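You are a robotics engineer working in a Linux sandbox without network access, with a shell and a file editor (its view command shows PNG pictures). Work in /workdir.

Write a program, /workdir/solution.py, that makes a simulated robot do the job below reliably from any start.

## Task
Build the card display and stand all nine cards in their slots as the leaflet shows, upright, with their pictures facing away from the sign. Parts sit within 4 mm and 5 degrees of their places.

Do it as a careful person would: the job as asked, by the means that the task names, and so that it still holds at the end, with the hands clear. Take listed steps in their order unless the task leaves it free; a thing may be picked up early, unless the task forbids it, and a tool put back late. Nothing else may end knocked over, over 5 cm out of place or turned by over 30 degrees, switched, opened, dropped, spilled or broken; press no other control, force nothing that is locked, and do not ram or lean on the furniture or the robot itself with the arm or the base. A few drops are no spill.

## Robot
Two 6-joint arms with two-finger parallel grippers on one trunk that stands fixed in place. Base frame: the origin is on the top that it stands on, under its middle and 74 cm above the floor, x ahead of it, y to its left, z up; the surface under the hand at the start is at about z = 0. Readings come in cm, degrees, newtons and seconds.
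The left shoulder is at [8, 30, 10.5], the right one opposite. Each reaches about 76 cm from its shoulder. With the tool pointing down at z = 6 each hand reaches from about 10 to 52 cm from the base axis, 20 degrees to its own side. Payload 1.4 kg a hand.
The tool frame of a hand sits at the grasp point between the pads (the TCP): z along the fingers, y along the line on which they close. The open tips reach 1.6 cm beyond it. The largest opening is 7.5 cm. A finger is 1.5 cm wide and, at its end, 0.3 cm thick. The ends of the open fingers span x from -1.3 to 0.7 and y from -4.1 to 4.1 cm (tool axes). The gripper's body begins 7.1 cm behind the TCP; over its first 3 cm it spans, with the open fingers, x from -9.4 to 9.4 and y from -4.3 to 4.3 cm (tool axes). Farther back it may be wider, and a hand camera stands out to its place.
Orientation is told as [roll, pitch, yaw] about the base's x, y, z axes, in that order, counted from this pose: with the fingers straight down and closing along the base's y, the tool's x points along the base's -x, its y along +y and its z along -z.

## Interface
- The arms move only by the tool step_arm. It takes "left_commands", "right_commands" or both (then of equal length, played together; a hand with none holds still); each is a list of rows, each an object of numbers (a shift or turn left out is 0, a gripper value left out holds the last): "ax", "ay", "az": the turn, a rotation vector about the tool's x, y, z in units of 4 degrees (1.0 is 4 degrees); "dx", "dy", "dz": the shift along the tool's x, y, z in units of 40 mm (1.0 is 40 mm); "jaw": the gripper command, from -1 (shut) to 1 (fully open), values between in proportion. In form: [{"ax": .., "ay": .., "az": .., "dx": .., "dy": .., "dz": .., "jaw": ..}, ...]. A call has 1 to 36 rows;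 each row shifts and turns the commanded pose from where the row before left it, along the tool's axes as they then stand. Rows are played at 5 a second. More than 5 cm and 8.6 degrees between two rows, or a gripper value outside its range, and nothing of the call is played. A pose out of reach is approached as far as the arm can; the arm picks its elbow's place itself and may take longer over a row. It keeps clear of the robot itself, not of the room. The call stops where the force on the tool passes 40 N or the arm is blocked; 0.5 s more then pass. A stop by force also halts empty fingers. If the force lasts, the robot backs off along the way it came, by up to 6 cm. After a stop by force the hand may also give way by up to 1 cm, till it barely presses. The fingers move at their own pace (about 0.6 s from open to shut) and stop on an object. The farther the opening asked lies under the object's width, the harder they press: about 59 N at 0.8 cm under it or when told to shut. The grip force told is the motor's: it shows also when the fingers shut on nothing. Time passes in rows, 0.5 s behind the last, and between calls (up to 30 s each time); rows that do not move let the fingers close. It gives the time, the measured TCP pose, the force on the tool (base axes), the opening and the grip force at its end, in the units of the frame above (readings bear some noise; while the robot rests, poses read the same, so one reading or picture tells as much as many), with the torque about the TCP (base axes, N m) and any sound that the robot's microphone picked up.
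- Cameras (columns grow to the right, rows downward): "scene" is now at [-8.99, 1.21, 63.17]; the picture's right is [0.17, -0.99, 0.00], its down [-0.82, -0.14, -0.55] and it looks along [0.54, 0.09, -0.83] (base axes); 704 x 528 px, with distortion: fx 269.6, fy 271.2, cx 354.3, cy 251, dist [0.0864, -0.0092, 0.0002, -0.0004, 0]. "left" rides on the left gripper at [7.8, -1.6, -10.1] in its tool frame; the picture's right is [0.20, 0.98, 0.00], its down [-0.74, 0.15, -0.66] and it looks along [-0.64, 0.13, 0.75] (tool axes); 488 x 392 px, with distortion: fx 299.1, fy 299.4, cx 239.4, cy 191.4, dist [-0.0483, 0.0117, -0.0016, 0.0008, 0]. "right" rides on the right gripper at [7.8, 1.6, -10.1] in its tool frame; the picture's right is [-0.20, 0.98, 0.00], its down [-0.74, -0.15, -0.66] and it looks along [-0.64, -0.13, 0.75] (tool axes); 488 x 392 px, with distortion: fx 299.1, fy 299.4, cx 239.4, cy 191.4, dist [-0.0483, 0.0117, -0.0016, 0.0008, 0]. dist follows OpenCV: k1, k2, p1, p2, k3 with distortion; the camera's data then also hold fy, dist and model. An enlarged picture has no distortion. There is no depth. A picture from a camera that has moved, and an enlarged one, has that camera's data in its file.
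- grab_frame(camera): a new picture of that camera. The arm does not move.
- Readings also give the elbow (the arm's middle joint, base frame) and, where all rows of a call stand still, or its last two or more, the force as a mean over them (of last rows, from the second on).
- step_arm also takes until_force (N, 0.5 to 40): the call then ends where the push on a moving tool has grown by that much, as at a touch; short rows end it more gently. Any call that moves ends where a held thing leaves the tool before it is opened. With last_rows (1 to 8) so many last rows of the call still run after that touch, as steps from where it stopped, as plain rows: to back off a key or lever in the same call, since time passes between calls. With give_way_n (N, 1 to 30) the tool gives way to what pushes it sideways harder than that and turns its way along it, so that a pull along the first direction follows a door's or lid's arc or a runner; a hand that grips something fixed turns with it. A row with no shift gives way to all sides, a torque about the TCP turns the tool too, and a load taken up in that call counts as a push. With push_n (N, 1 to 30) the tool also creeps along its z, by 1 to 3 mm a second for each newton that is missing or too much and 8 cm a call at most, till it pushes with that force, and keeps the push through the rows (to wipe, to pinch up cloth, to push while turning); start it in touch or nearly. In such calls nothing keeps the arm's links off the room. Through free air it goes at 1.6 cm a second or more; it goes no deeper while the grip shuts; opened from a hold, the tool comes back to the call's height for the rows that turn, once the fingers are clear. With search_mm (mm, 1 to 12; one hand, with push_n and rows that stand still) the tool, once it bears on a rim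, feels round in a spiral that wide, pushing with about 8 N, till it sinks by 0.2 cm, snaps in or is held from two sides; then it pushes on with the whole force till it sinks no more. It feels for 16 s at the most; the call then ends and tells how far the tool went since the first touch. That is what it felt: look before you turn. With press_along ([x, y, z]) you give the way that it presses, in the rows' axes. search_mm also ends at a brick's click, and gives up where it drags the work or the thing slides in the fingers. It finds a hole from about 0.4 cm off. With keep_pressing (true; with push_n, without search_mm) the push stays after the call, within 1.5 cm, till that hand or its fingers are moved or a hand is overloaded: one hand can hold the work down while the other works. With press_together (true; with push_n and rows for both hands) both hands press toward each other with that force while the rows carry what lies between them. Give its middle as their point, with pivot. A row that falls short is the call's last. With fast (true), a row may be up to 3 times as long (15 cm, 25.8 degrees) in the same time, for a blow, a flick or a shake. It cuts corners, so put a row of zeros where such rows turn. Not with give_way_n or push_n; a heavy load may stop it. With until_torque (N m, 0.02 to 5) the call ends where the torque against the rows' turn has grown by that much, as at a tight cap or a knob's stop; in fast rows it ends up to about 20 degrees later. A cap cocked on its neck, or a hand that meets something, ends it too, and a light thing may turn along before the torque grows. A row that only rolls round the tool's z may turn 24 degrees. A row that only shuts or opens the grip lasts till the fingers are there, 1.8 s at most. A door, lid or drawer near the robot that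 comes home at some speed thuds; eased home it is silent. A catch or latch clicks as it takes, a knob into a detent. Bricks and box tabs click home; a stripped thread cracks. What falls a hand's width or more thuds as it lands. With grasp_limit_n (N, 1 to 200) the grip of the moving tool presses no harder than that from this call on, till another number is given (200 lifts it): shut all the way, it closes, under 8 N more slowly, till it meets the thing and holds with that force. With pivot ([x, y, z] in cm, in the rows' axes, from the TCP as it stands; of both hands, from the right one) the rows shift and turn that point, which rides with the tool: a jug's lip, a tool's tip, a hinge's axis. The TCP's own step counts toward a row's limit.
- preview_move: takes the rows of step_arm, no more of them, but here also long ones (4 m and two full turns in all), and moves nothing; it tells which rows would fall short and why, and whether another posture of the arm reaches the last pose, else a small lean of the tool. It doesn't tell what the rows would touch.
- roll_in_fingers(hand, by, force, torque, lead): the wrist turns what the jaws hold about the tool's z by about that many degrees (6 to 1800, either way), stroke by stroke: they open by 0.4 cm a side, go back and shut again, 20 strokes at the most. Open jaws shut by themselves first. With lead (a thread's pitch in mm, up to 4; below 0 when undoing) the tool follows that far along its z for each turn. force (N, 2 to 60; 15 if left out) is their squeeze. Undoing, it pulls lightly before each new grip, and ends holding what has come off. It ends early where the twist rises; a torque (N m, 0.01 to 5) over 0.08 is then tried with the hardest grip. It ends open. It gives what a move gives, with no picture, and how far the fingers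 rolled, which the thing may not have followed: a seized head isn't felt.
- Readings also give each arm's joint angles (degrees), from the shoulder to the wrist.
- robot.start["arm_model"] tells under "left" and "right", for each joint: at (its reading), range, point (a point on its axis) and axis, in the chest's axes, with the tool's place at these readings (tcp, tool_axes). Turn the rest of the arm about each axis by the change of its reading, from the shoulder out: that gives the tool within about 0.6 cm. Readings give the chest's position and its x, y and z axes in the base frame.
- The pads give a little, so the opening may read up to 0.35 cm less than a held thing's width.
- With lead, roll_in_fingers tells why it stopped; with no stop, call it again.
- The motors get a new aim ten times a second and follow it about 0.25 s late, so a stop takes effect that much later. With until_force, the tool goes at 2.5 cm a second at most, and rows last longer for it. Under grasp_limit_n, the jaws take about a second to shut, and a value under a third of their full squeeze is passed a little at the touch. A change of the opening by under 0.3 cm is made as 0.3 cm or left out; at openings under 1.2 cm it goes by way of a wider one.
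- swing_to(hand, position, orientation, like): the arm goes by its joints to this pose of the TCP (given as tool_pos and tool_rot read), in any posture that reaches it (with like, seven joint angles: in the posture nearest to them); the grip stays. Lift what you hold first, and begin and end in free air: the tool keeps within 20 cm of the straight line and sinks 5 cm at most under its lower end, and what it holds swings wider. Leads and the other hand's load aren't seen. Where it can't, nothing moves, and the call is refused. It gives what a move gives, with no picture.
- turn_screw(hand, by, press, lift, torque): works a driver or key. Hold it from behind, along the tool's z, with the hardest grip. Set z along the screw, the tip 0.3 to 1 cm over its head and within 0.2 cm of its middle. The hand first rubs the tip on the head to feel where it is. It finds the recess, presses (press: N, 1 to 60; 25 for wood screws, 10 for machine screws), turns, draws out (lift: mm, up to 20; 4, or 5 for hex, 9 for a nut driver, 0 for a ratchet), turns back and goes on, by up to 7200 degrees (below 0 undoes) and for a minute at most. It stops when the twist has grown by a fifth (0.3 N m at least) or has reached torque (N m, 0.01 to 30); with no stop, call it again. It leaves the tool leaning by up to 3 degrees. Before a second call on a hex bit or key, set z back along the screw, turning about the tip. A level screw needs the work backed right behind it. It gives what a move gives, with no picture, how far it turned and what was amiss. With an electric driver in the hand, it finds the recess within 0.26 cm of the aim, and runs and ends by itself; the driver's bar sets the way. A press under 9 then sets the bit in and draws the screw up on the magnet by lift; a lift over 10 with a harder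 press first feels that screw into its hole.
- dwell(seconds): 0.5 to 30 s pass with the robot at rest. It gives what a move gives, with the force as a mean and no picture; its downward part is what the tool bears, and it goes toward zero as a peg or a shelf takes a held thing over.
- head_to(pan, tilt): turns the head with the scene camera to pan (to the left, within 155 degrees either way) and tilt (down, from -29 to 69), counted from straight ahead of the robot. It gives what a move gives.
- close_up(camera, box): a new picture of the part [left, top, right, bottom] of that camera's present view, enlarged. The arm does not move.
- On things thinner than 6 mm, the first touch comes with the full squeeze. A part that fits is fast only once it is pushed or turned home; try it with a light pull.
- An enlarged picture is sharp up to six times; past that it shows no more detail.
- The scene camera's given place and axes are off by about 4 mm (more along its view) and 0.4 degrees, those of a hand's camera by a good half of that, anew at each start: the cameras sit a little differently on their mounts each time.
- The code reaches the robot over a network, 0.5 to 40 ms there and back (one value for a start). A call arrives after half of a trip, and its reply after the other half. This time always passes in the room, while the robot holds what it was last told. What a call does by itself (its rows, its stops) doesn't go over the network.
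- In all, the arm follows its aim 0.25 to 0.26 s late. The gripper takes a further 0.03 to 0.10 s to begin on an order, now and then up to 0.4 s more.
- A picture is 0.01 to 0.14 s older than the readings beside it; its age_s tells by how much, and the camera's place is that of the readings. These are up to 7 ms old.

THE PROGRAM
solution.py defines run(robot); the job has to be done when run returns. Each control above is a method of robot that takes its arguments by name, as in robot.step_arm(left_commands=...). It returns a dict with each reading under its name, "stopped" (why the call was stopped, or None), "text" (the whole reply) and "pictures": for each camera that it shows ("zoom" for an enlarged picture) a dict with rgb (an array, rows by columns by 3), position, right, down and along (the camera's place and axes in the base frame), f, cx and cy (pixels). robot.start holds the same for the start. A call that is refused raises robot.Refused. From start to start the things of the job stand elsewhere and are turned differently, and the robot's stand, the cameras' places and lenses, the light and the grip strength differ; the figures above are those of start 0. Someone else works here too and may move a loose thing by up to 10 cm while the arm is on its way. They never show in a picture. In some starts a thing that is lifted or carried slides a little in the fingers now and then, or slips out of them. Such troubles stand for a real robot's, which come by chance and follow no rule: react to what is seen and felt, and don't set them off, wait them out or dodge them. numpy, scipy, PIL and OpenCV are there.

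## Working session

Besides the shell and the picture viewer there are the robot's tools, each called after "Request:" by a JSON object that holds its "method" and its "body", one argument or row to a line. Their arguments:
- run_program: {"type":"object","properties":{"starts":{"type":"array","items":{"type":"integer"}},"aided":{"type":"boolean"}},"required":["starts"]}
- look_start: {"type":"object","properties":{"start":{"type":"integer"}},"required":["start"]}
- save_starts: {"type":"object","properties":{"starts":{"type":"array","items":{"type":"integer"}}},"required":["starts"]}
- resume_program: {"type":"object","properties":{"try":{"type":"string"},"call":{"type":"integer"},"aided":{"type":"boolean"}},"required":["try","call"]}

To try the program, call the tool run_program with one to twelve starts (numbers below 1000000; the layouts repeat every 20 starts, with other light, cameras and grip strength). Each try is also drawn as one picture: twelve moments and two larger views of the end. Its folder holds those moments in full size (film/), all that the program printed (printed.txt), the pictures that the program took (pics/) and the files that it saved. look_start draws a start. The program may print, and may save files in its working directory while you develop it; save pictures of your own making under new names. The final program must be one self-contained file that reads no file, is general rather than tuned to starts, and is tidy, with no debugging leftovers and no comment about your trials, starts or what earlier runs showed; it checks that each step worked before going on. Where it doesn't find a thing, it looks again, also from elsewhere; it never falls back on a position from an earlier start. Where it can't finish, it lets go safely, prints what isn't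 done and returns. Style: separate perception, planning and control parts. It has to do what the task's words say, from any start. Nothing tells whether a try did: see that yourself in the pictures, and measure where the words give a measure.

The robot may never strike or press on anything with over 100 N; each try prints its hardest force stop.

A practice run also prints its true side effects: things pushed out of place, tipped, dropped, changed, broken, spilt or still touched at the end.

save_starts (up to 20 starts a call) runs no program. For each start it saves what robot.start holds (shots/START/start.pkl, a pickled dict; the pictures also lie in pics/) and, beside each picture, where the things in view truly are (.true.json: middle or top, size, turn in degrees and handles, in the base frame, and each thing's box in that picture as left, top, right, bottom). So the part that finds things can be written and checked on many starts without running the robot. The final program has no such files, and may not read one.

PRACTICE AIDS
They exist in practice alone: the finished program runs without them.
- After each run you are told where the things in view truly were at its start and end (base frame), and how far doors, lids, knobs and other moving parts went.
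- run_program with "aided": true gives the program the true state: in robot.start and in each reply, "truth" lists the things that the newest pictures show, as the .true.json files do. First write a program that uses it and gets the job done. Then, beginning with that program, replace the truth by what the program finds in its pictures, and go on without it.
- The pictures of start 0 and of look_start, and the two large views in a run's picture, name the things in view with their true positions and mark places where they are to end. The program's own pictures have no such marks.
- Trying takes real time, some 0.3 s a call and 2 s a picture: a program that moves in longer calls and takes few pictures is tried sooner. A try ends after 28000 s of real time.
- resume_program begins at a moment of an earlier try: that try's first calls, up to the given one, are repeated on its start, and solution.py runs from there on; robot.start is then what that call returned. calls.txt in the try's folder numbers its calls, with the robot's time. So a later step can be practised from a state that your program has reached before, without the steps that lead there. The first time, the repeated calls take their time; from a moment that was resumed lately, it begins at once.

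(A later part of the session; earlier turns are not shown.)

```bash
cd /workdir; cat src/50_planning*
```

```text
# ======================================================================================
# Planning
# ======================================================================================

LEVERS = np.array([1.0, 1.0, 0.8, 0.5, 0.4, 0.3])     # about how many cm a degree of each joint sweeps
TRUNK = balls((0, 0, 0), (-4, 0, 60), 16, 5.5)
TRAVEL_GAP, LEAST_GAP, LEAST_SLACK = 1.3, 0.15, 1.5

# Gaps to the leaflet, and what they count as. It is known less exactly than the rest, so more room is
# kept where there is some; where there is none, the room that the arms' models allow in excess is given up.
LEAFLET_GAPS = (-20.0, -0.8, 0.1, 0.9, 2.0, 200.0), (-19.0, 0.13, 0.25, 0.55, 1.3, 199.0)


class Room:
    """All that one arm has to keep clear of."""

    def __init__(self, world, arm, ignore=(), other_arm=True):
        self.arm = arm
        things = [thing for thing in world.things() if thing not in ignore and arm.tool not in thing.lineage()]
        self.poses, self.halves = world.boxes(things)
        self.of_leaflet = np.repeat([t.name == "leaflet" for t in things], [len(t.shape.boxes) for t in things]) > 0
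        feet = [balls(each.chain.foot * (1, 1, 0.3), each.chain.foot, 2, 6.0) for each in world.arms.values()]
        self.rounds = np.vstack([TRUNK] + feet)
        for each in world.arms.values():
            if each is not arm and other_arm:
                self.add_arm(each, each.joints, each.opening)

    def add_arm(self, arm, joints, opening):
        centres, radii = arm.balls(joints, opening)
        count = sum(map(len, arm.links))
        keep = (np.arange(len(radii)) < count) | (np.arange(len(radii)) % 2 == 0)
        rows = np.concatenate([centres, np.broadcast_to(radii[:, None] + 1.2, centres.shape[:-1] + (1,))], -1)
        self.rounds = np.vstack([self.rounds, rows[..., keep, :].reshape(-1, 4)])

    def distances(self, centres, radii, rounds=True):
        """How far each ball is from the nearest thing, or from the table top."""
        points = centres.reshape(-1, 3).astype(np.float32)
        result, to_leaflet = points[:, 2].copy(), np.zeros(len(points), np.float32)
        to_box = inverse(self.poses).astype(np.float32)
        turns, shifts = to_box[:, :3, :3].transpose(2, 1, 0).reshape(3, -1), to_box[:, :3, 3].T.ravel()
        halves, middles = self.halves.T.ravel().astype(np.float32), self.rounds[:, :3].T.astype(np.float32)
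        for first in range(0, len(points), 2000):
            some, nearest = points[first:first + 2000], result[first:first + 2000]
            beyond = np.maximum(np.abs(some @ turns + shifts) - halves, 0).reshape(len(some), 3, -1)
            squares = np.einsum("nik,nik->nk", beyond, beyond)
            to_leaflet[first:first + 2000] = np.sqrt(squares[:, self.of_leaflet].min(1, initial=1e4))
            squares[:, self.of_leaflet] = 1e4
            np.minimum(nearest, np.sqrt(squares.min(1, initial=1e4)), out=nearest)
            if rounds:
                squares = (some * some).sum(1)[:, None] - 2 * some @ middles + (middles * middles).sum(0)
                np.minimum(nearest, (np.sqrt(np.abs(squares)) - self.rounds[:, 3].astype(np.float32)).min(1), out=nearest)
        gaps, leaflet_gaps = (each.reshape(centres.shape[:-1]) - radii for each in (result, to_leaflet))
        return np.minimum(gaps, np.interp(leaflet_gaps, *LEAFLET_GAPS))

    def gaps(self, joints, opening, load=None):
        """The arm's least distance from everything in each posture, with the part that it carries."""
        if not len(joints):
            return np.zeros(0)
        centres, radii = self.arm.balls(joints, opening)
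        upper = len(self.arm.links[0])
        hand = sum(map(len, self.arm.links[:3]))
        radii = radii + np.where(np.arange(len(radii)) < hand, 0.6, 0.0)
        if load is not None:
            centres = np.concatenate([centres, transform(self.arm.true_tool(joints), load)], -2)
            radii = np.r_[radii, np.full(len(load), 0.15)]
        folded = np.linalg.norm(centres[:, hand:, None] - centres[:, None, :upper], axis=-1).min(-1)
        return np.minimum.reduce([self.distances(centres[:, upper:], radii[upper:]).min(-1),
                                  self.distances(centres[:, :upper], radii[:upper], rounds=False).min(-1),
                                  (folded - radii[hand:] - radii[0]).min(-1)])


def close_to_home(arm, postures):
    """Walls are not modelled, so the hand goes no farther out than the work itself makes it."""
    tools = arm.true_tool(postures)
    return np.linalg.norm(tools[..., :2, 3] - arm.chain.foot[:2], axis=-1) < 56


def joint_line(a, b, step):
    return line(a, b, 2 + int(np.linalg.norm((b - a) * LEVERS) / step))


class Router:
    """Finds a way through the room from one posture to another."""

    def __init__(self, room, opening, load, random):
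        self.room, self.opening, self.load, self.random = room, opening, load, random

    def reach(self, a, b):
        """The last free posture on the line from a to b. The gap asked for narrows towards the way's ends."""
        postures = joint_line(a, b, 1.2)
        from_ends = np.linalg.norm((postures[:, None] - self.ends) * LEVERS, axis=-1)
        wanted = np.minimum(TRAVEL_GAP, (self.end_gaps - 0.1 + 0.12 * from_ends).min(1))
        for first in range(1, len(postures), 12):
            some = slice(first, first + 12)
            fine = ((self.room.gaps(postures[some], self.opening, self.load) > wanted[some])
                    & (self.room.arm.slack(postures[some]) > self.least_slack))
            if not fine.all():
                return postures[max(first + fine.argmin() - 2, 0)]
        return b

    def free(self, a, b):
        return self.reach(a, b) is b

    def route(self, start, goal, tries):
        self.set_ends(start, goal)
        if self.free(start, goal):
            return [start, goal]
        out, back = self.escape(start), self.escape(goal)
        way = self.connect(out[-1], back[-1], tries)
        return way and out[:-1] + way + back[-2::-1]

    def set_ends(self, start, goal):
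        self.ends = np.array([start, goal])
        self.end_gaps = self.room.gaps(self.ends, self.opening, self.load)
        self.least_slack = min(self.room.arm.slack(self.ends).min() - 1, 0.0)

    def escape(self, posture):
        """Short steps out of a tight place, each to where there is the most room."""
        way, arm = [posture], self.room.arm
        for _ in range(6):
            gap = self.room.gaps(way[-1][None], self.opening, self.load)[0]
            if gap > TRAVEL_GAP:
                break
            steps = unit(self.random.standard_normal((150, 6))) / LEVERS * self.random.uniform(1, 4, (150, 1))
            steps = steps[arm.slack(way[-1] + steps) > min(arm.slack(way[-1]), 2.0)]
            for share in (0.5, 0.25, 0.75):
                steps = steps[self.room.gaps(way[-1] + share * steps, self.opening, self.load) > gap - 0.05]
            gaps = self.room.gaps(way[-1] + steps, self.opening, self.load)
            if gaps.max(initial=gap) > gap + 0.03:
                way.append(way[-1] + steps[gaps.argmax()])
        return way

    def connect(self, start, goal, tries):
        self.set_ends(start, goal)
        if self.free(start, goal):
            return [start, goal]
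        trees, arm = [[(start, None)], [(goal, None)]], self.room.arm
        for attempt in range(tries):
            grown, other = trees[attempt % 2], trees[1 - attempt % 2]
            middle = grown[self.random.integers(len(grown))][0] if attempt % 4 < 2 else (start + goal) / 2
            scatter = self.random.uniform(5, 20 + attempt / 15) * self.random.standard_normal(6) / np.sqrt(LEVERS)
            aim = np.clip(middle + scatter - np.abs(scatter[1]) * np.eye(6)[1], TRUE_LOW + 5, TRUE_HIGH - 5)
            if arm.slack(aim) > 0 and close_to_home(arm, aim):
                reached = self.grow(grown, aim)
                if reached is not None and self.grow(other, reached) is reached:
                    halves = [self.branch(tree) for tree in trees]
                    return self.shortened(halves[0][::-1] + halves[1][1:])
        return None

    def grow(self, tree, aim):
        nearest = np.linalg.norm((np.array([posture for posture, _ in tree]) - aim) * LEVERS, axis=1).argmin()
        reached = self.reach(tree[nearest][0], aim)
        if reached is not aim and np.linalg.norm((reached - tree[nearest][0]) * LEVERS) < 2:
            return None
        tree.append((reached, nearest))
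        return reached

    @staticmethod
    def branch(tree):
        postures, index = [], len(tree) - 1
        while index is not None:
            posture, index = tree[index]
            postures.append(posture)
        return postures

    def shortened(self, way):
        for _ in range(3):
            index = 1
            while index < len(way) - 1:
                before, corner, after = way[index - 1:index + 2]
                if self.free(before, after):
                    del way[index]
                    continue
                pulled = corner + self.random.uniform(0.2, 0.6, 6) * ((before + after) / 2 - corner)
                if self.free(before, pulled) and self.free(pulled, after):
                    way[index] = pulled
                index += 1
        return way


FINGER_ROOM = 2.0          # how much wider than a part the fingers open
PAD_POINTS = np.array([(x, 0, z) for x in (-0.5, 0.4) for z in (1.3, 0.7, 0.0, -0.7)])
MOUTH_GAP = 0.45           # how far over its mouth a part is aimed before it goes in
TILTS = np.array([0, -7, 7, -14, 14]) * DEG       # a part that lies loose rolls into line with the pads


def finger_opening(width):
    return min(width + FINGER_ROOM, OPEN)


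def box_distances(points, poses, halves):
    """How far each point is from the nearest of these boxes."""
    local = np.einsum("kij,...j->...ki", inverse(poses)[:, :3, :3], points) + inverse(poses)[:, :3, 3]
    return np.linalg.norm(np.maximum(np.abs(local) - halves, 0), axis=-1).min(-1)


class Grips:
    """Ways for one arm to hold a part: tool poses in the part's frame, widths, and how good each is."""

    def __init__(self, poses, widths, merits):
        self.poses, self.widths, self.merits = poses, widths, merits

    @classmethod
    def of(cls, arm, shape, poses, widths):
        """Those whose pads lie well on the part while the gripper's body keeps off it."""
        body = arm.links[-1]
        gaps = (box_distances(transform(poses, body[:, :3]), shape.boxes, shape.halves) - body[:, 3]).min(1)
        overlap = (box_distances(transform(poses, PAD_POINTS), shape.boxes, shape.halves) < 0.02).mean(1)
        twist = shape.weight * np.linalg.norm(np.cross(poses[:, :3, 3] - shape.middle, poses[:, :3, 1]), axis=1) / 100
        return cls(poses, widths, -0.6 * (1 - overlap) - (twist / 0.14) ** 2)[(gaps > 0.7) & (overlap > 0.3)]

    def __len__(self):
        return len(self.poses)

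    def __getitem__(self, index):
        return Grips(self.poses[index], self.widths[index], self.merits[index])


class Station:
    """Each grip's worth where a part is taken or left, with the tool's pose and its way off with open fingers."""

    def __init__(self, room, shape, where, depth, grips):
        arm, count = room.arm, len(grips)
        tilts = TILTS if depth == 0 else TILTS[:1]
        rolled = pose(shape.middle, np.outer(tilts, shape.long_axis)) @ pose(-shape.middle)
        turns = (rolled[:, None] @ shape.turns).reshape(-1, 4, 4)
        tools = (where @ turns[:, None] @ grips.poses).reshape(-1, 4, 4)
        widths, rise = np.tile(grips.widths, len(turns)), (depth + MOUTH_GAP) * Z
        slack = np.minimum(*(arm.slack(arm.solve(each)) for each in (tools, shifted(tools, rise))))
        ranks = np.argsort(np.argsort(-np.minimum(slack, 30).reshape(-1, count), 0), 0).ravel()
        gaps, exits = np.full(len(tools), -9.0), np.zeros((len(tools), 3))
        for width in np.unique(widths):
            chosen = np.flatnonzero((slack > LEAST_SLACK) & (ranks < 12) & (widths == width))
            gaps[chosen], exits[chosen] = self.clearances(room, tools[chosen], width, rise)
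        merits = np.where(gaps > LEAST_GAP, -0.4 / np.maximum(gaps, 0.1) - 3.0 / np.clip(slack, 1, 15), -np.inf)
        merits -= np.repeat((tilts / TILTS.max()) ** 2, len(shape.turns) * count)
        best = merits.reshape(-1, count).argmax(0) * count + np.arange(count)
        self.merits, self.tools, self.exits = merits[best], tools[best], exits[best]

    @staticmethod
    def clearances(room, tools, width, rise):
        arm, opening = room.arm, finger_opening(width)
        gaps, exits = room.gaps(arm.solve(tools), opening), np.zeros((len(tools), 3))
        for share in (0.0, 0.5, 1.0):
            free = gaps > LEAST_GAP
            gaps[free] = np.minimum(gaps[free], room.gaps(arm.solve(shifted(tools[free], share * rise)), width))
        back, best = -tools[:, :3, 2], np.full(len(tools), -9.0)
        for way in (back, unit(back + Z), unit(back * (1, 1, 0.1)), unit(back * (1, 1, 0) + 3 * Z)):
            postures = [arm.solve(shifted(tools, length * way)) for length in (2, 4)]
            open_to_try = np.flatnonzero((gaps > LEAST_GAP) & (best < 0.8) & (arm.slack(postures[1]) > LEAST_SLACK))
            rating = np.minimum(*(room.gaps(each[open_to_try], opening) for each in postures))
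            better = rating > best[open_to_try] + 0.1
            exits[open_to_try[better]], best[open_to_try[better]] = way[open_to_try[better]], rating[better]
        return np.minimum(gaps, best + 0.1), exits


def straight_way(room, tool, direction, least, most, opening, load=None):
    """Postures along a straight line: this far at least, and on while there is room."""
    lengths = np.linspace(0, most, 2 + int(most / 0.5))
    postures = room.arm.solve(shifted(tool, np.outer(lengths, direction)))
    slack = room.arm.slack(postures)
    gaps = room.gaps(postures, opening, load)
    fine = (slack > 0.5) & ((lengths <= least + 0.01) | (gaps > np.minimum(np.maximum.accumulate(gaps), 1.0) - 0.05))
    return postures[:max(1, int(np.cumprod(fine).sum()))]


class GripperSpace:
    """How far each point near a gripper is from it, so that two grips on one part are quickly compared."""
    LOW, HIGH, CELL = np.array([-18.0, -10, -30]), np.array([16.0, 10, 8]), 0.5

    def __init__(self, arm, opening):
        wrist = balls((-4.4, 0, -20), (-4.4, 0, -24), 2, 6.0)
        self.balls = np.vstack([arm.links[-1], finger_balls(opening), wrist])
        axes = [np.arange(low, high, self.CELL, dtype=np.float32) for low, high in zip(self.LOW, self.HIGH)]
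        self.field = np.full([len(axis) for axis in axes], 9, np.float32)
        for *centre, radius in self.balls.astype(np.float32):
            x, y, z = np.ix_(*((axis - at) ** 2 for axis, at in zip(axes, centre)))
            np.minimum(self.field, np.sqrt(x + y + z) - radius, out=self.field)

    def gaps(self, poses, other, other_poses):
        """The gap between the grippers for each pair of tool poses."""
        result = np.zeros((len(poses), len(other_poses)))
        points = transform(other_poses, other.balls[:, :3]).astype(np.float32)
        for row, to_tool in zip(result, inverse(poses).astype(np.float32)):
            cells = np.rint((points @ to_tool[:3, :3].T + (to_tool[:3, 3] - self.LOW)) / self.CELL).astype(int)
            cells = np.clip(cells, 0, np.array(self.field.shape) - 1)
            row[:] = (self.field[cells[..., 0], cells[..., 1], cells[..., 2]] - other.balls[:, 3]).min(1)
        return result


MEETING_LOW, MEETING_HIGH = np.array([18.0, -22, 16]), np.array([48.0, 22, 46])
HANDOVER_COST, MOST_GRIPS = 1.3, 130


class Leg:
    """One arm's share in moving a part: its grip, and the part's pose when it takes over from the other arm."""

    def __init__(self, arm, grip, width):
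        self.arm, self.grip, self.width, self.meeting = arm, grip, width, None


class TransferPlanner:
    """Chooses the grips, and the handovers between them, that get a part from where it is to where it belongs."""

    def __init__(self, world, random):
        self.world, self.random = world, random
        self.arms = list(world.arms.values())
        self.spaces, self.grips = {}, {}

    def space(self, arm, width):
        if (arm, width) not in self.spaces:
            self.spaces[arm, width] = GripperSpace(arm, finger_opening(width))
        return self.spaces[arm, width]

    def all_grips(self, arm, shape):
        if (arm, shape) not in self.grips:
            self.grips[arm, shape] = Grips.of(arm, shape, shape.grips, shape.widths)
        return self.grips[arm, shape]

    def rated(self, arm, part, where, depth, grips):
        room = Room(self.world, arm, [part], other_arm=False)
        merits = Station(room, part.shape, where, depth, grips).merits if len(grips) else 0.0
        return Grips(grips.poses, grips.widths, grips.merits + merits)

    def some(self, grips):
        """The better grips, with chance in the choice so that they differ."""
        order = np.argsort(-grips.merits - self.random.uniform(0, 1, len(grips)))[:MOST_GRIPS]
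        return grips[order[np.isfinite(grips.merits[order])]]

    def plan(self, part, where, depth, held_width=None):
        """The legs of the best way found, with its merit."""
        shape, options, starts, ends = part.shape, [], {}, {}
        for arm in self.arms:
            grips = self.all_grips(arm, shape)
            ends[arm] = self.rated(arm, part, where, depth, grips)
            if held_width is None:
                starts[arm] = self.rated(arm, part, part.pose(), part.depth, grips)
                direct = Grips(grips.poses, grips.widths, starts[arm].merits + ends[arm].merits - grips.merits)
            elif part.parent is arm.tool:
                starts[arm] = Grips(inverse(part.local)[None], np.array([held_width]), np.zeros(1))
                direct = self.rated(arm, part, where, depth, starts[arm])
            else:
                continue
            best = direct.merits.argmax()
            options.append((direct.merits[best], [Leg(arm, direct.poses[best], direct.widths[best])]))
        merit, legs = max(options, key=lambda option: option[0])
        stages = {arm: [self.some(grips)] for arm, grips in starts.items() if np.isfinite(grips.merits).any()}
        for count in (1, 2, 3):
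            for first, before in stages.items():
                arms = [self.arms[(self.arms.index(first) + k) % 2] for k in range(count + 1)]
                if count > 1:
                    before.append(self.some(self.between(arms[-2], shape, before[-1], arms[-3])))
                bound = before[0].merits.max() + ends[arms[-1]].merits.max(initial=-np.inf) - count * HANDOVER_COST
                if bound > merit:
                    found = self.chain(part, arms, before + [self.some(ends[arms[-1]])], merit)
                    merit, legs = found or (merit, legs)
        return merit, legs if np.isfinite(merit) else None

    def between(self, arm, shape, before, giver):
        """Grips that may serve on the way, rated by the room that they leave to the giver's."""
        grips = self.all_grips(arm, shape)
        grips = grips[self.random.permutation(len(grips))[:3 * MOST_GRIPS]]
        fits = self.pairings(giver, before[:20], arm, grips)
        return Grips(grips.poses, grips.widths, np.where(np.isfinite(fits).any(0), grips.merits, -np.inf))

    def pairings(self, giver, given, taker, taken):
        """The merit of each handover from one of these grips to one of those."""
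        gaps = np.zeros((len(given), len(taken)))
        for width, other_width in itertools.product(np.unique(given.widths), np.unique(taken.widths)):
            rows, columns = np.flatnonzero(given.widths == width), np.flatnonzero(taken.widths == other_width)
            gaps[np.ix_(rows, columns)] = self.space(giver, width).gaps(
                given.poses[rows], self.space(taker, other_width), taken.poses[columns])
        return np.where(gaps > 0.8, -0.5 / np.clip(gaps, 0.8, 3.0) - HANDOVER_COST, -np.inf)

    def chain(self, part, arms, stages, floor):
        """The best run of grips, one from each stage, for whose handovers the arms can meet."""
        if not all(map(len, stages)):
            return None
        tables = [self.pairings(arms[k], stages[k], arms[k + 1], stages[k + 1]) for k in range(len(arms) - 1)]
        for _ in range(12):
            totals, choices = stages[0].merits, []
            for table, stage in zip(tables, stages[1:]):
                choices.append((totals[:, None] + table).argmax(0))
                totals = (totals[:, None] + table).max(0) + stage.merits
            if totals.max() <= floor:
                return None
            picks = [totals.argmax()]
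            for choice in choices[::-1]:
                picks.insert(0, choice[picks[0]])
            legs = [Leg(arm, stage.poses[k], stage.widths[k]) for arm, stage, k in zip(arms, stages, picks)]
            for k, (giver, taker) in enumerate(zip(legs, legs[1:])):
                taker.meeting = self.meeting(part, giver, taker)
                if taker.meeting is None:
                    alike = [np.abs(stage.poses[:, :3, :3] - leg.grip[:3, :3]).max((1, 2)) < 0.3
                             for stage, leg in ((stages[k], giver), (stages[k + 1], taker))]
                    tables[k][np.ix_(*alike)] = -np.inf
                    break
            else:
                return totals.max(), legs
        return None

    def meeting(self, part, giver, taker, tries=25000):
        """A pose of the part in the air at which both arms reach their grips with room to spare."""
        poses = pose(self.random.uniform(MEETING_LOW, MEETING_HIGH, (tries, 3)),
                     Rotation.random(tries, self.random).as_rotvec()) @ pose(-part.shape.middle)
        merits = np.zeros(tries)
        for back, leg in itertools.product((0, 5), (giver, taker)):
            slack = leg.arm.slack(leg.arm.solve(poses @ leg.grip @ pose(-back * Z)))
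            poses, merits = poses[slack > 5], (merits - 1 / np.clip(slack, 1, 20))[slack > 5]
        merits -= 0.003 * poses[:, 2, 3]
        for where in poses[np.argsort(-merits)[:60]]:
            if all(self.has_room(part, where, *legs) for legs in ((giver, taker), (taker, giver))):
                return where
        return None

    def has_room(self, part, where, leg, other_leg):
        arm, other = leg.arm, other_leg.arm
        room, opening = Room(self.world, arm, [part], other_arm=False), finger_opening(leg.width)
        postures = arm.solve(where @ leg.grip @ pose(np.outer((0, -5), Z)))
        if room.gaps(postures, opening, transform(inverse(leg.grip), part.shape.skin)).min() < 2.5:
            return False
        (centres, radii), (others, other_radii) = (arm.balls(postures, opening),
                                                   other.balls(other.solve(where @ other_leg.grip), opening))
        links = sum(map(len, arm.links[:3]))
        gaps = np.linalg.norm(centres[:, :links, None] - others, axis=-1) - radii[:links, None] - other_radii
        return gaps.min() > 2.5 and box_distances(transform(inverse(where), centres[0, :links]), part.shape.boxes,
                                                  part.shape.halves).min() > 6.5


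def aim_for(place, base):
    """Where a part has to go: its place, moved along with the parts that it sits on."""
    nominal = base.pose() @ place.local
    wanted = transform(nominal, place.ends)
    actual = np.array([point if support is None else
                       transform(support.part.pose() @ inverse(base.pose() @ support.local), point[None])[0]
                       for point, support in zip(wanted, place.supports)])
    turn = np.cross(unit(wanted[1] - wanted[0]), unit(actual[1] - actual[0]))
    return pose(actual.mean(0), turn) @ pose(-wanted.mean(0)) @ nominal


def next_aim(misses, capture):
    """Where a part most likely goes in, given where it did not and how far off it may be."""
    grid = np.stack(np.meshgrid(*[np.linspace(-3, 3, 31)] * 2, indexing="ij"), -1)
    chance = (1 + np.sum(grid ** 2, -1) / 1.5) ** -3.0
    for miss in misses:
        chance *= 1 - 0.8 * np.exp(-np.sum((grid - miss / capture) ** 4, -1))
    return grid.reshape(-1, 2)[ndimage.gaussian_filter(chance, 3.0).argmax()] * capture


def viewpoints(room, target, distances, random, count, ceiling=0.0):
    """Free postures from which the arm's camera has the target in the open part of its picture."""
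    arm, tries = room.arm, 30000
    rise, around = np.arcsin(random.uniform(0.2, 1, tries)), random.uniform(0, 2 * np.pi, tries)
    back = np.c_[np.cos(rise) * np.cos(around), np.cos(rise) * np.sin(around), np.sin(rise)]
    right = unit(np.cross(back, random.standard_normal((tries, 3))))
    cameras = from_axes(right, np.cross(right, back), -back, target + back * random.uniform(*distances, (tries, 1)))
    cameras = cameras @ pose(turn=np.c_[random.uniform(-24, -10, tries), random.uniform(-12, 12, tries),
                                        np.zeros(tries)] * DEG)
    postures = arm.solve(cameras @ inverse(arm.camera.local))
    postures = postures[arm.slack(postures) > 6]
    postures = postures[close_to_home(arm, postures)]
    centres, radii = arm.balls(postures, arm.opening)
    upper = len(arm.links[0])
    lowest = (centres[:, upper:, 2] - radii[upper:]).min(1)
    postures = postures[(lowest > ceiling) & ((postures[:, 1] < 15) | (ceiling == 0))][:4 * count]
    return postures[room.gaps(postures, arm.opening) > 2.0][:count]


def gain_of_view(world, arm, posture, things, matter, points=None):
    """How much surer a picture of these points from this posture would make us of what matters (rows of unknowns)."""
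    now, moved = arm.read, np.abs(posture - arm.joints).max() > 0.1
    arm.read = arm.reading(posture)
    samples = Samples(world, Sight(arm, points), things, 9.0)
    rates = samples.rates(world) if len(samples.rows) > 8 else np.zeros((0, len(world.covariance)))
    arm.read = now
    if not len(rates):
        return 0.0
    rates = np.linalg.qr(rates * np.sqrt(samples.trust() / 2)[:, None], mode="r")
    covariance = world.covariance.copy()
    if moved:
        covariance[arm.tool.unknowns], covariance[:, arm.tool.unknowns] = 0, 0
        covariance[arm.tool.unknowns, arm.tool.unknowns] = np.diag(JOINT_PLAY ** 2)
    cross = matter @ covariance @ rates.T
    before = np.eye(len(matter)) + matter @ covariance @ matter.T
    after = before - cross @ np.linalg.solve(np.eye(len(rates)) + rates @ covariance @ rates.T, cross.T)
    return 0.5 * (np.linalg.slogdet(before)[1] - np.linalg.slogdet(after)[1])
```

```bash
cd /workdir; cat src/70_task* src/80_job*
```

```text
# ======================================================================================
# The task
# ======================================================================================

RAISED = np.array([0.0, -15.0, 80.0, 40.0, 90.0, 0.0])       # well above everything on the table
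PARKED = RAISED - (25, 0, 0, 0, 0, 0)
TALLEST = 27.0
NUDGED = spread(0, 2.0, 0.7, 0)
SLIPPED = np.array([1.2 * DEG, 7 * DEG, 1.2 * DEG, 0.8, 0.08, 0.8])      # doubts about a held part that does not fit
SEEN = 0.5                # this share of its edges shows that a thing is there
SCAN_POINTS = sorted(itertools.product((45, 65, 25), (-12, -42, 18)), key=lambda p: abs(p[0] - 45) + abs(p[1] + 12))


class Bench:
    """The things on the table, and the looking that keeps them known."""

    def __init__(self, robot):
        self.world = world = World(robot.start)
        self.driver = Driver(robot, world)
        self.left, self.right = world.arms["left"], world.arms["right"]
        self.random = np.random.default_rng(0)
        self.base, self.white_tray, self.green_tray, self.leaflet = self.fixtures = [
            world.add(name, None, np.eye(4), np.zeros(6), shape)
            for name, shape in (("base", base_shape()), ("white tray", white_tray_shape()),
                                ("green tray", green_tray_shape()), ("leaflet", leaflet_shape()))]
        for root in self.fixtures:
            root.known = False
        held, lying = spread(0.5, 0.4, 0.04, 0.02), spread(0.05, 0.5, 0.15, 0.02)
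        self.sides = [world.add("side", self.white_tray, pose((*place, TRAY_FLOOR)), held, side_shape())
                      for place in SIDE_HOLDERS]
        self.posts = [world.add("post", self.white_tray, pose((*place, TRAY_FLOOR)), held, post_shape())
                      for place in POST_HOLDERS]
        self.cards = [world.add(paint + " card", self.white_tray, pose((*place, CARD_HOLDER_FLOOR)), held, card_shape(paint))
                      for place, paint in zip(CARD_HOLDERS, PACKED_CARDS)]
        for parts, depth in ((self.sides, HOLDER_TOP - TRAY_FLOOR), (self.posts, POST_HOLDER_TOP - TRAY_FLOOR),
                             (self.cards, HOLDER_TOP - CARD_HOLDER_FLOOR)):
            for part in parts:
                part.depth = depth
        self.shelves = [world.add("shelf", self.green_tray, pose((0, y, TRAY_FLOOR)), lying, shelf_shape())
                        for y in SHELF_PLACES]
        self.sign = world.add("sign", self.green_tray, pose((0, SIGN_PLACE, TRAY_FLOOR)), lying, sign_shape())
        self.matches = {}       # for each thing, the share of its edges that was found when it was last in view

    def other(self, arm):
        return self.left if arm is self.right else self.right

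    def go(self, arm, posture, opening=None):
        """Take the arm to a posture, round everything; the other arm makes way if it has to."""
        self.make_way(arm, posture[None], opening)
        for crowded in (True, False):
            router = Router(Room(self.world, arm), max(arm.opening, opening or 0), arm.load(), self.random)
            way = router.route(arm.joints, posture, 150 if crowded else 700)
            if way is not None:
                return self.driver.follow(arm, way[1:], 0.7 if arm.held() else 1.0, opening)
            if crowded and not self.other(arm).held():
                self.park(self.other(arm))
        raise Trouble(f"the {arm.hand} arm finds no way")

    def make_way(self, arm, postures, opening=None):
        alone, together = (Room(self.world, arm, other_arm=both).gaps(postures, opening or arm.opening, arm.load())
                           for both in (False, True))
        if np.any(together < np.minimum(alone, 1.5) - 0.01) and not self.other(arm).held():
            self.park(self.other(arm))

    def park(self, arm):
        if np.abs(arm.joints - PARKED).max() > 3:
            way = Router(Room(self.world, arm), arm.opening, arm.load(), self.random).route(arm.joints, PARKED, 700)
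            if way is None:
                raise Trouble(f"the {arm.hand} arm finds no way out")
            self.driver.follow(arm, way[1:])
            self.driver.anchor(arm)

    def look(self, arm, box=None):
        """Take a picture, and fit all that is known to it."""
        view = View(self.world, arm, self.driver.picture(arm, box))
        fits = {root: fit_view(self.world, view, self.world.family(root))
                for root in self.world.roots() if root is not self.leaflet}
        for root, fit in fits.items():
            if not fit.good and fit.total > 60 and root.parent is None:
                fits[root] = best_fit(self.world, view, root, [root.local], NUDGED, 0.7) or fit
            elif not fit.good and fit.total > 30 and root.parent:
                fits[root] = best_fit(self.world, view, root, [root.local], SLIPPED, 0.65, inverse(root.local)) or fit
            self.matches.update(fits[root].matches)
        return view, fits

    def look_from_above(self, arm, point):
        options = viewpoints(Room(self.world, arm), np.r_[point, 2.0], (32, 55), self.random, 40, TALLEST)
        if not len(options):
            return None
        back = unit((arm.true_tool(options) @ arm.camera.local)[:, :3, 3] - np.r_[point, 2.0])
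        self.go(arm, options[np.argmax(back[:, 2] - 0.002 * np.linalg.norm((options - arm.joints) * LEVERS, axis=1)
                                       + self.random.uniform(0, 0.15, len(options)))])
        return self.look(arm)[0]

    def survey(self):
        """Raise the arms, then find the base, the trays and the leaflet from high above."""
        for arm in self.world.arms.values():
            self.driver.follow(arm, [RAISED])
            self.driver.anchor(arm)
        for arm in (self.right, self.left, self.right):
            for point in SCAN_POINTS:
                view = self.look_from_above(arm, point)
                for root in self.fixtures:
                    if view and not root.known and (root is self.base or self.base.known):
                        locate(self.world, view, root)
                if all(root.known for root in self.fixtures):
                    return
            self.park(arm)
        raise Trouble("not found: " + ", ".join(root.name for root in self.fixtures if not root.known))

    def look_for(self, arm, point, matter, distances, things=None, ceiling=0.0):
        """Go where a picture tells most about what matters, and take it."""
        options = viewpoints(Room(self.world, arm), point, distances, self.random, 14, ceiling)
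        gains = [gain_of_view(self.world, arm, option, things or self.world.things(), matter)
                 - 0.002 * np.linalg.norm((option - arm.joints) * LEVERS) for option in options]
        if gains:
            self.go(arm, options[np.argmax(gains)])
            return self.look(arm)[0]
        return None

    def calibrate(self, arm, things):
        """Learn the errors of the arm's readings from pictures of these things out of many postures."""
        every = np.eye(len(self.world.covariance))
        matter = np.vstack([every[arm.zeros.unknowns] / 0.05,
                            every[arm.mount.unknowns] / spread(0.03, 0.03, 0.03, 0.03)[:, None],
                            every[arm.camera.unknowns] / spread(0.03, 0.03, 0.02, 0.02)[:, None]])
        for count, thing in enumerate(things):
            self.look_for(arm, thing.pose()[:3, 3], matter, (18, 50), ceiling=(TALLEST, 22, 14, 8)[min(count, 3)])

    def measure(self, matter, things, details, observers, most=4, fresh=False):
        """Take pictures until the errors that matter (a function that gives their rows) are each known to within one.

        The details are sets of points that are worth enlarging. Only the observers may move for a better view;
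        for a fresh look they must.
        """
        used = set()
        for _ in range(most):
            rows = matter()
            say('    doubt %.2f'%self.world.doubt_of(rows))  # dbg
            if self.world.doubt_of(rows) < 1 and not fresh:
                return True
            stands = [(arm, arm.joints, 0.0) for arm in self.world.arms.values() if not fresh]
            for arm in observers:
                stands += [(arm, posture, 0.25 + 0.002 * np.linalg.norm((posture - arm.joints) * LEVERS)) for posture in
                           viewpoints(Room(self.world, arm), np.vstack(details).mean(0), (16, 42), self.random, 8)]
            options = [(gain_of_view(self.world, arm, posture, things, rows, points) - cost, arm, posture, number)
                       for arm, posture, cost in stands for number, points in enumerate(details)
                       if (arm, number) not in used or cost]
            gain, arm, posture, number = max(options, key=lambda option: option[0], default=(0, None, None, 0))
            if arm is None or (gain < 0.08 and not fresh):
                break
            fresh = False
            if np.abs(posture - arm.joints).max() > 0.1:
                self.go(arm, posture)
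                used = {each for each in used if each[0] is not arm}
            used.add((arm, number))
            self.look(arm, Sight(arm, details[number]).box)
        return self.world.doubt_of(matter()) < 1

    def free_arms(self, point):
        """The arms that hold nothing, the nearer first."""
        return sorted((arm for arm in self.world.arms.values() if not arm.held()),
                      key=lambda arm: np.linalg.norm(arm.chain.foot - point))

    def confirm(self, thing, guesses=(), deviations=NUDGED):
        """Make sure by a new picture that a thing is where it is thought to be, or at a guess, or else find it."""
        middle = transform(thing.pose(), thing.shape.skin).mean(0)
        rows = np.eye(len(self.world.covariance))[thing.unknowns] / spread(0.2, 0.2, 0.03, 0.03)[:, None]
        for arm in self.free_arms(middle)[:1] * 2:
            self.matches.pop(thing, None)
            view = self.look_for(arm, middle, rows, (22, 50), [thing], 8.0)
            if view and (len(guesses) or self.matches.get(thing, 0) < SEEN):
                fit = best_fit(self.world, view, thing, [thing.local, *guesses], deviations)
                self.matches[thing] = fit.matches.get(thing, 0) if fit else 0
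            if self.matches.get(thing, 0) > SEEN:
                return
        self.find(thing)

    def find(self, thing):
        """Search for a thing that is not where it was, and for what it stood on."""
        last = thing.pose()[:3, 3]
        for point in [last[:2], last[:2]] + SCAN_POINTS:
            for arm in self.free_arms(np.r_[point, 0]):
                view = self.look_from_above(arm, point)
                for each in thing.lineage()[::-1] if view else []:
                    if self.matches.get(each, 0) < SEEN:
                        fit = locate(self.world, view, each)
                        self.matches.update(fit.matches if fit else {})
                if self.matches.get(thing, 0) > SEEN:
                    return
        raise Trouble(f"the {thing.name} is not to be found")


AWKWARD = -3.2        # the merit of a way below which a shelf is first raked closer


class Job:
    """The leaflet's steps."""

    def __init__(self, bench):
        self.bench, self.world, self.driver, self.hands = bench, bench.world, bench.driver, Hands(bench)
        self.planner = TransferPlanner(bench.world, bench.random)
        self.steps = leaflet_steps()
        self.places = [place for step in self.steps for place in step]

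    def get_to_know(self):
        bench = self.bench
        base, white, green, _ = bench.fixtures
        bench.survey()
        bench.calibrate(bench.right, (base, green, base, white, base, green, base, base))
        bench.park(bench.right)
        bench.calibrate(bench.left, (base, base, white, base, green, white, base, base))
        bench.park(bench.left)

    def set_base(self):
        """Slide the base to where the right arm reaches all of its places."""
        bench = self.bench
        for _ in range(10):
            way, gain = base_way(self.world, bench.base, bench.right, bench.random)
            say('base at',flat_row(way[0])/[1,1,DEG],'to',flat_row(way[-1])/[1,1,DEG],gain)  # dbg
            if gain < 1.2:
                return
            self.hands.slide_base(*wall_stroke(self.world, bench.base, way))
            for thing in bench.fixtures[:3]:
                if self.world.doubt_of(np.eye(len(self.world.covariance))[thing.unknowns][3:]) > 0.2:
                    bench.confirm(thing)

    def spare_parts(self, place):
        used = [other.part for other in self.places]
        return [thing for thing in self.world.frames if thing.name == place.kind and thing not in used]

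    def plan(self, place):
        """The merit of the best way to fill a place, the legs of that way, and the part to use."""
        bench, aim = self.bench, aim_for(place, self.bench.base)
        held = [arm.held() for arm in self.world.arms.values() if arm.held()]
        parts = sorted(self.spare_parts(place), key=lambda part: np.linalg.norm(part.pose()[:3, 3] - bench.right.chain.foot))
        options = [(*self.planner.plan(part, aim, place.depth, part.width if held else None), part)
                   for part in held or parts[:1 if place.kind == "shelf" else 2]]
        for m,l,p in options: say('plan',place.name,'%.2f'%m,[(l.arm.hand,l.grip[:3,3],l.grip[:3,2]) for l in l or []])  # dbg
        return max(options, key=lambda option: option[0])

    def fill(self, place):
        merit, legs, part = self.plan(place)
        for _ in range(3):
            if place.kind == "shelf" and merit < AWKWARD and part.parent not in self.world.tools():
                way, lies = rake_stroke(self.world, self.bench.right, part, self.bench.random)
                if way is not None:
                    self.hands.rake(self.bench.right, part, way, lies)
                    merit, legs, part = self.plan(place)
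        if not legs:
            raise Trouble(f"there is no way to bring the {place.name}")
        if not legs[0].arm.held():
            self.hands.take(part, legs[0])
        for giver, taker in zip(legs, legs[1:]):
            self.hands.hand_over(giver.arm, taker)
        self.hands.put_in(legs[-1].arm, place)
        self.bench.look(legs[-1].arm)
        say('placed',place.name,self.bench.matches.get(part),*off_of(self.hands,part,place))  # dbg

    def recover(self, trouble):
        say('TROUBLE',type(trouble).__name__,trouble)  # dbg
        for arm in self.world.arms.values():
            self.driver.anchor(arm)
        if isinstance(trouble, Astray) and trouble.thing.parent not in self.world.tools():
            self.bench.confirm(trouble.thing)

    def persist(self, action, *arguments):
        """Do a step, and deal with what goes wrong, until it has worked."""
        for _ in range(3):
            try:
                return action(*arguments)
            except Trouble as trouble:
                self.recover(trouble)
        return action(*arguments)

    def do(self):
        bench = self.bench
        if not bench.base.known:
            self.get_to_know()
        if not any(place.part for place in self.places):
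            self.persist(self.set_base)
        for step in self.steps:
            for place in sorted(step, key=lambda place: -place.local[0, 3]):
                if not place.part:
                    self.persist(self.fill, place)

    def undone(self):
        return [place.name for place in self.places if not place.part]


def run(robot):
    job = Job(Bench(robot))
    try:
        job.do()
    except Trouble as trouble:
        print(f"Giving up: {trouble}. Not done: {', '.join(job.undone())}.")
```

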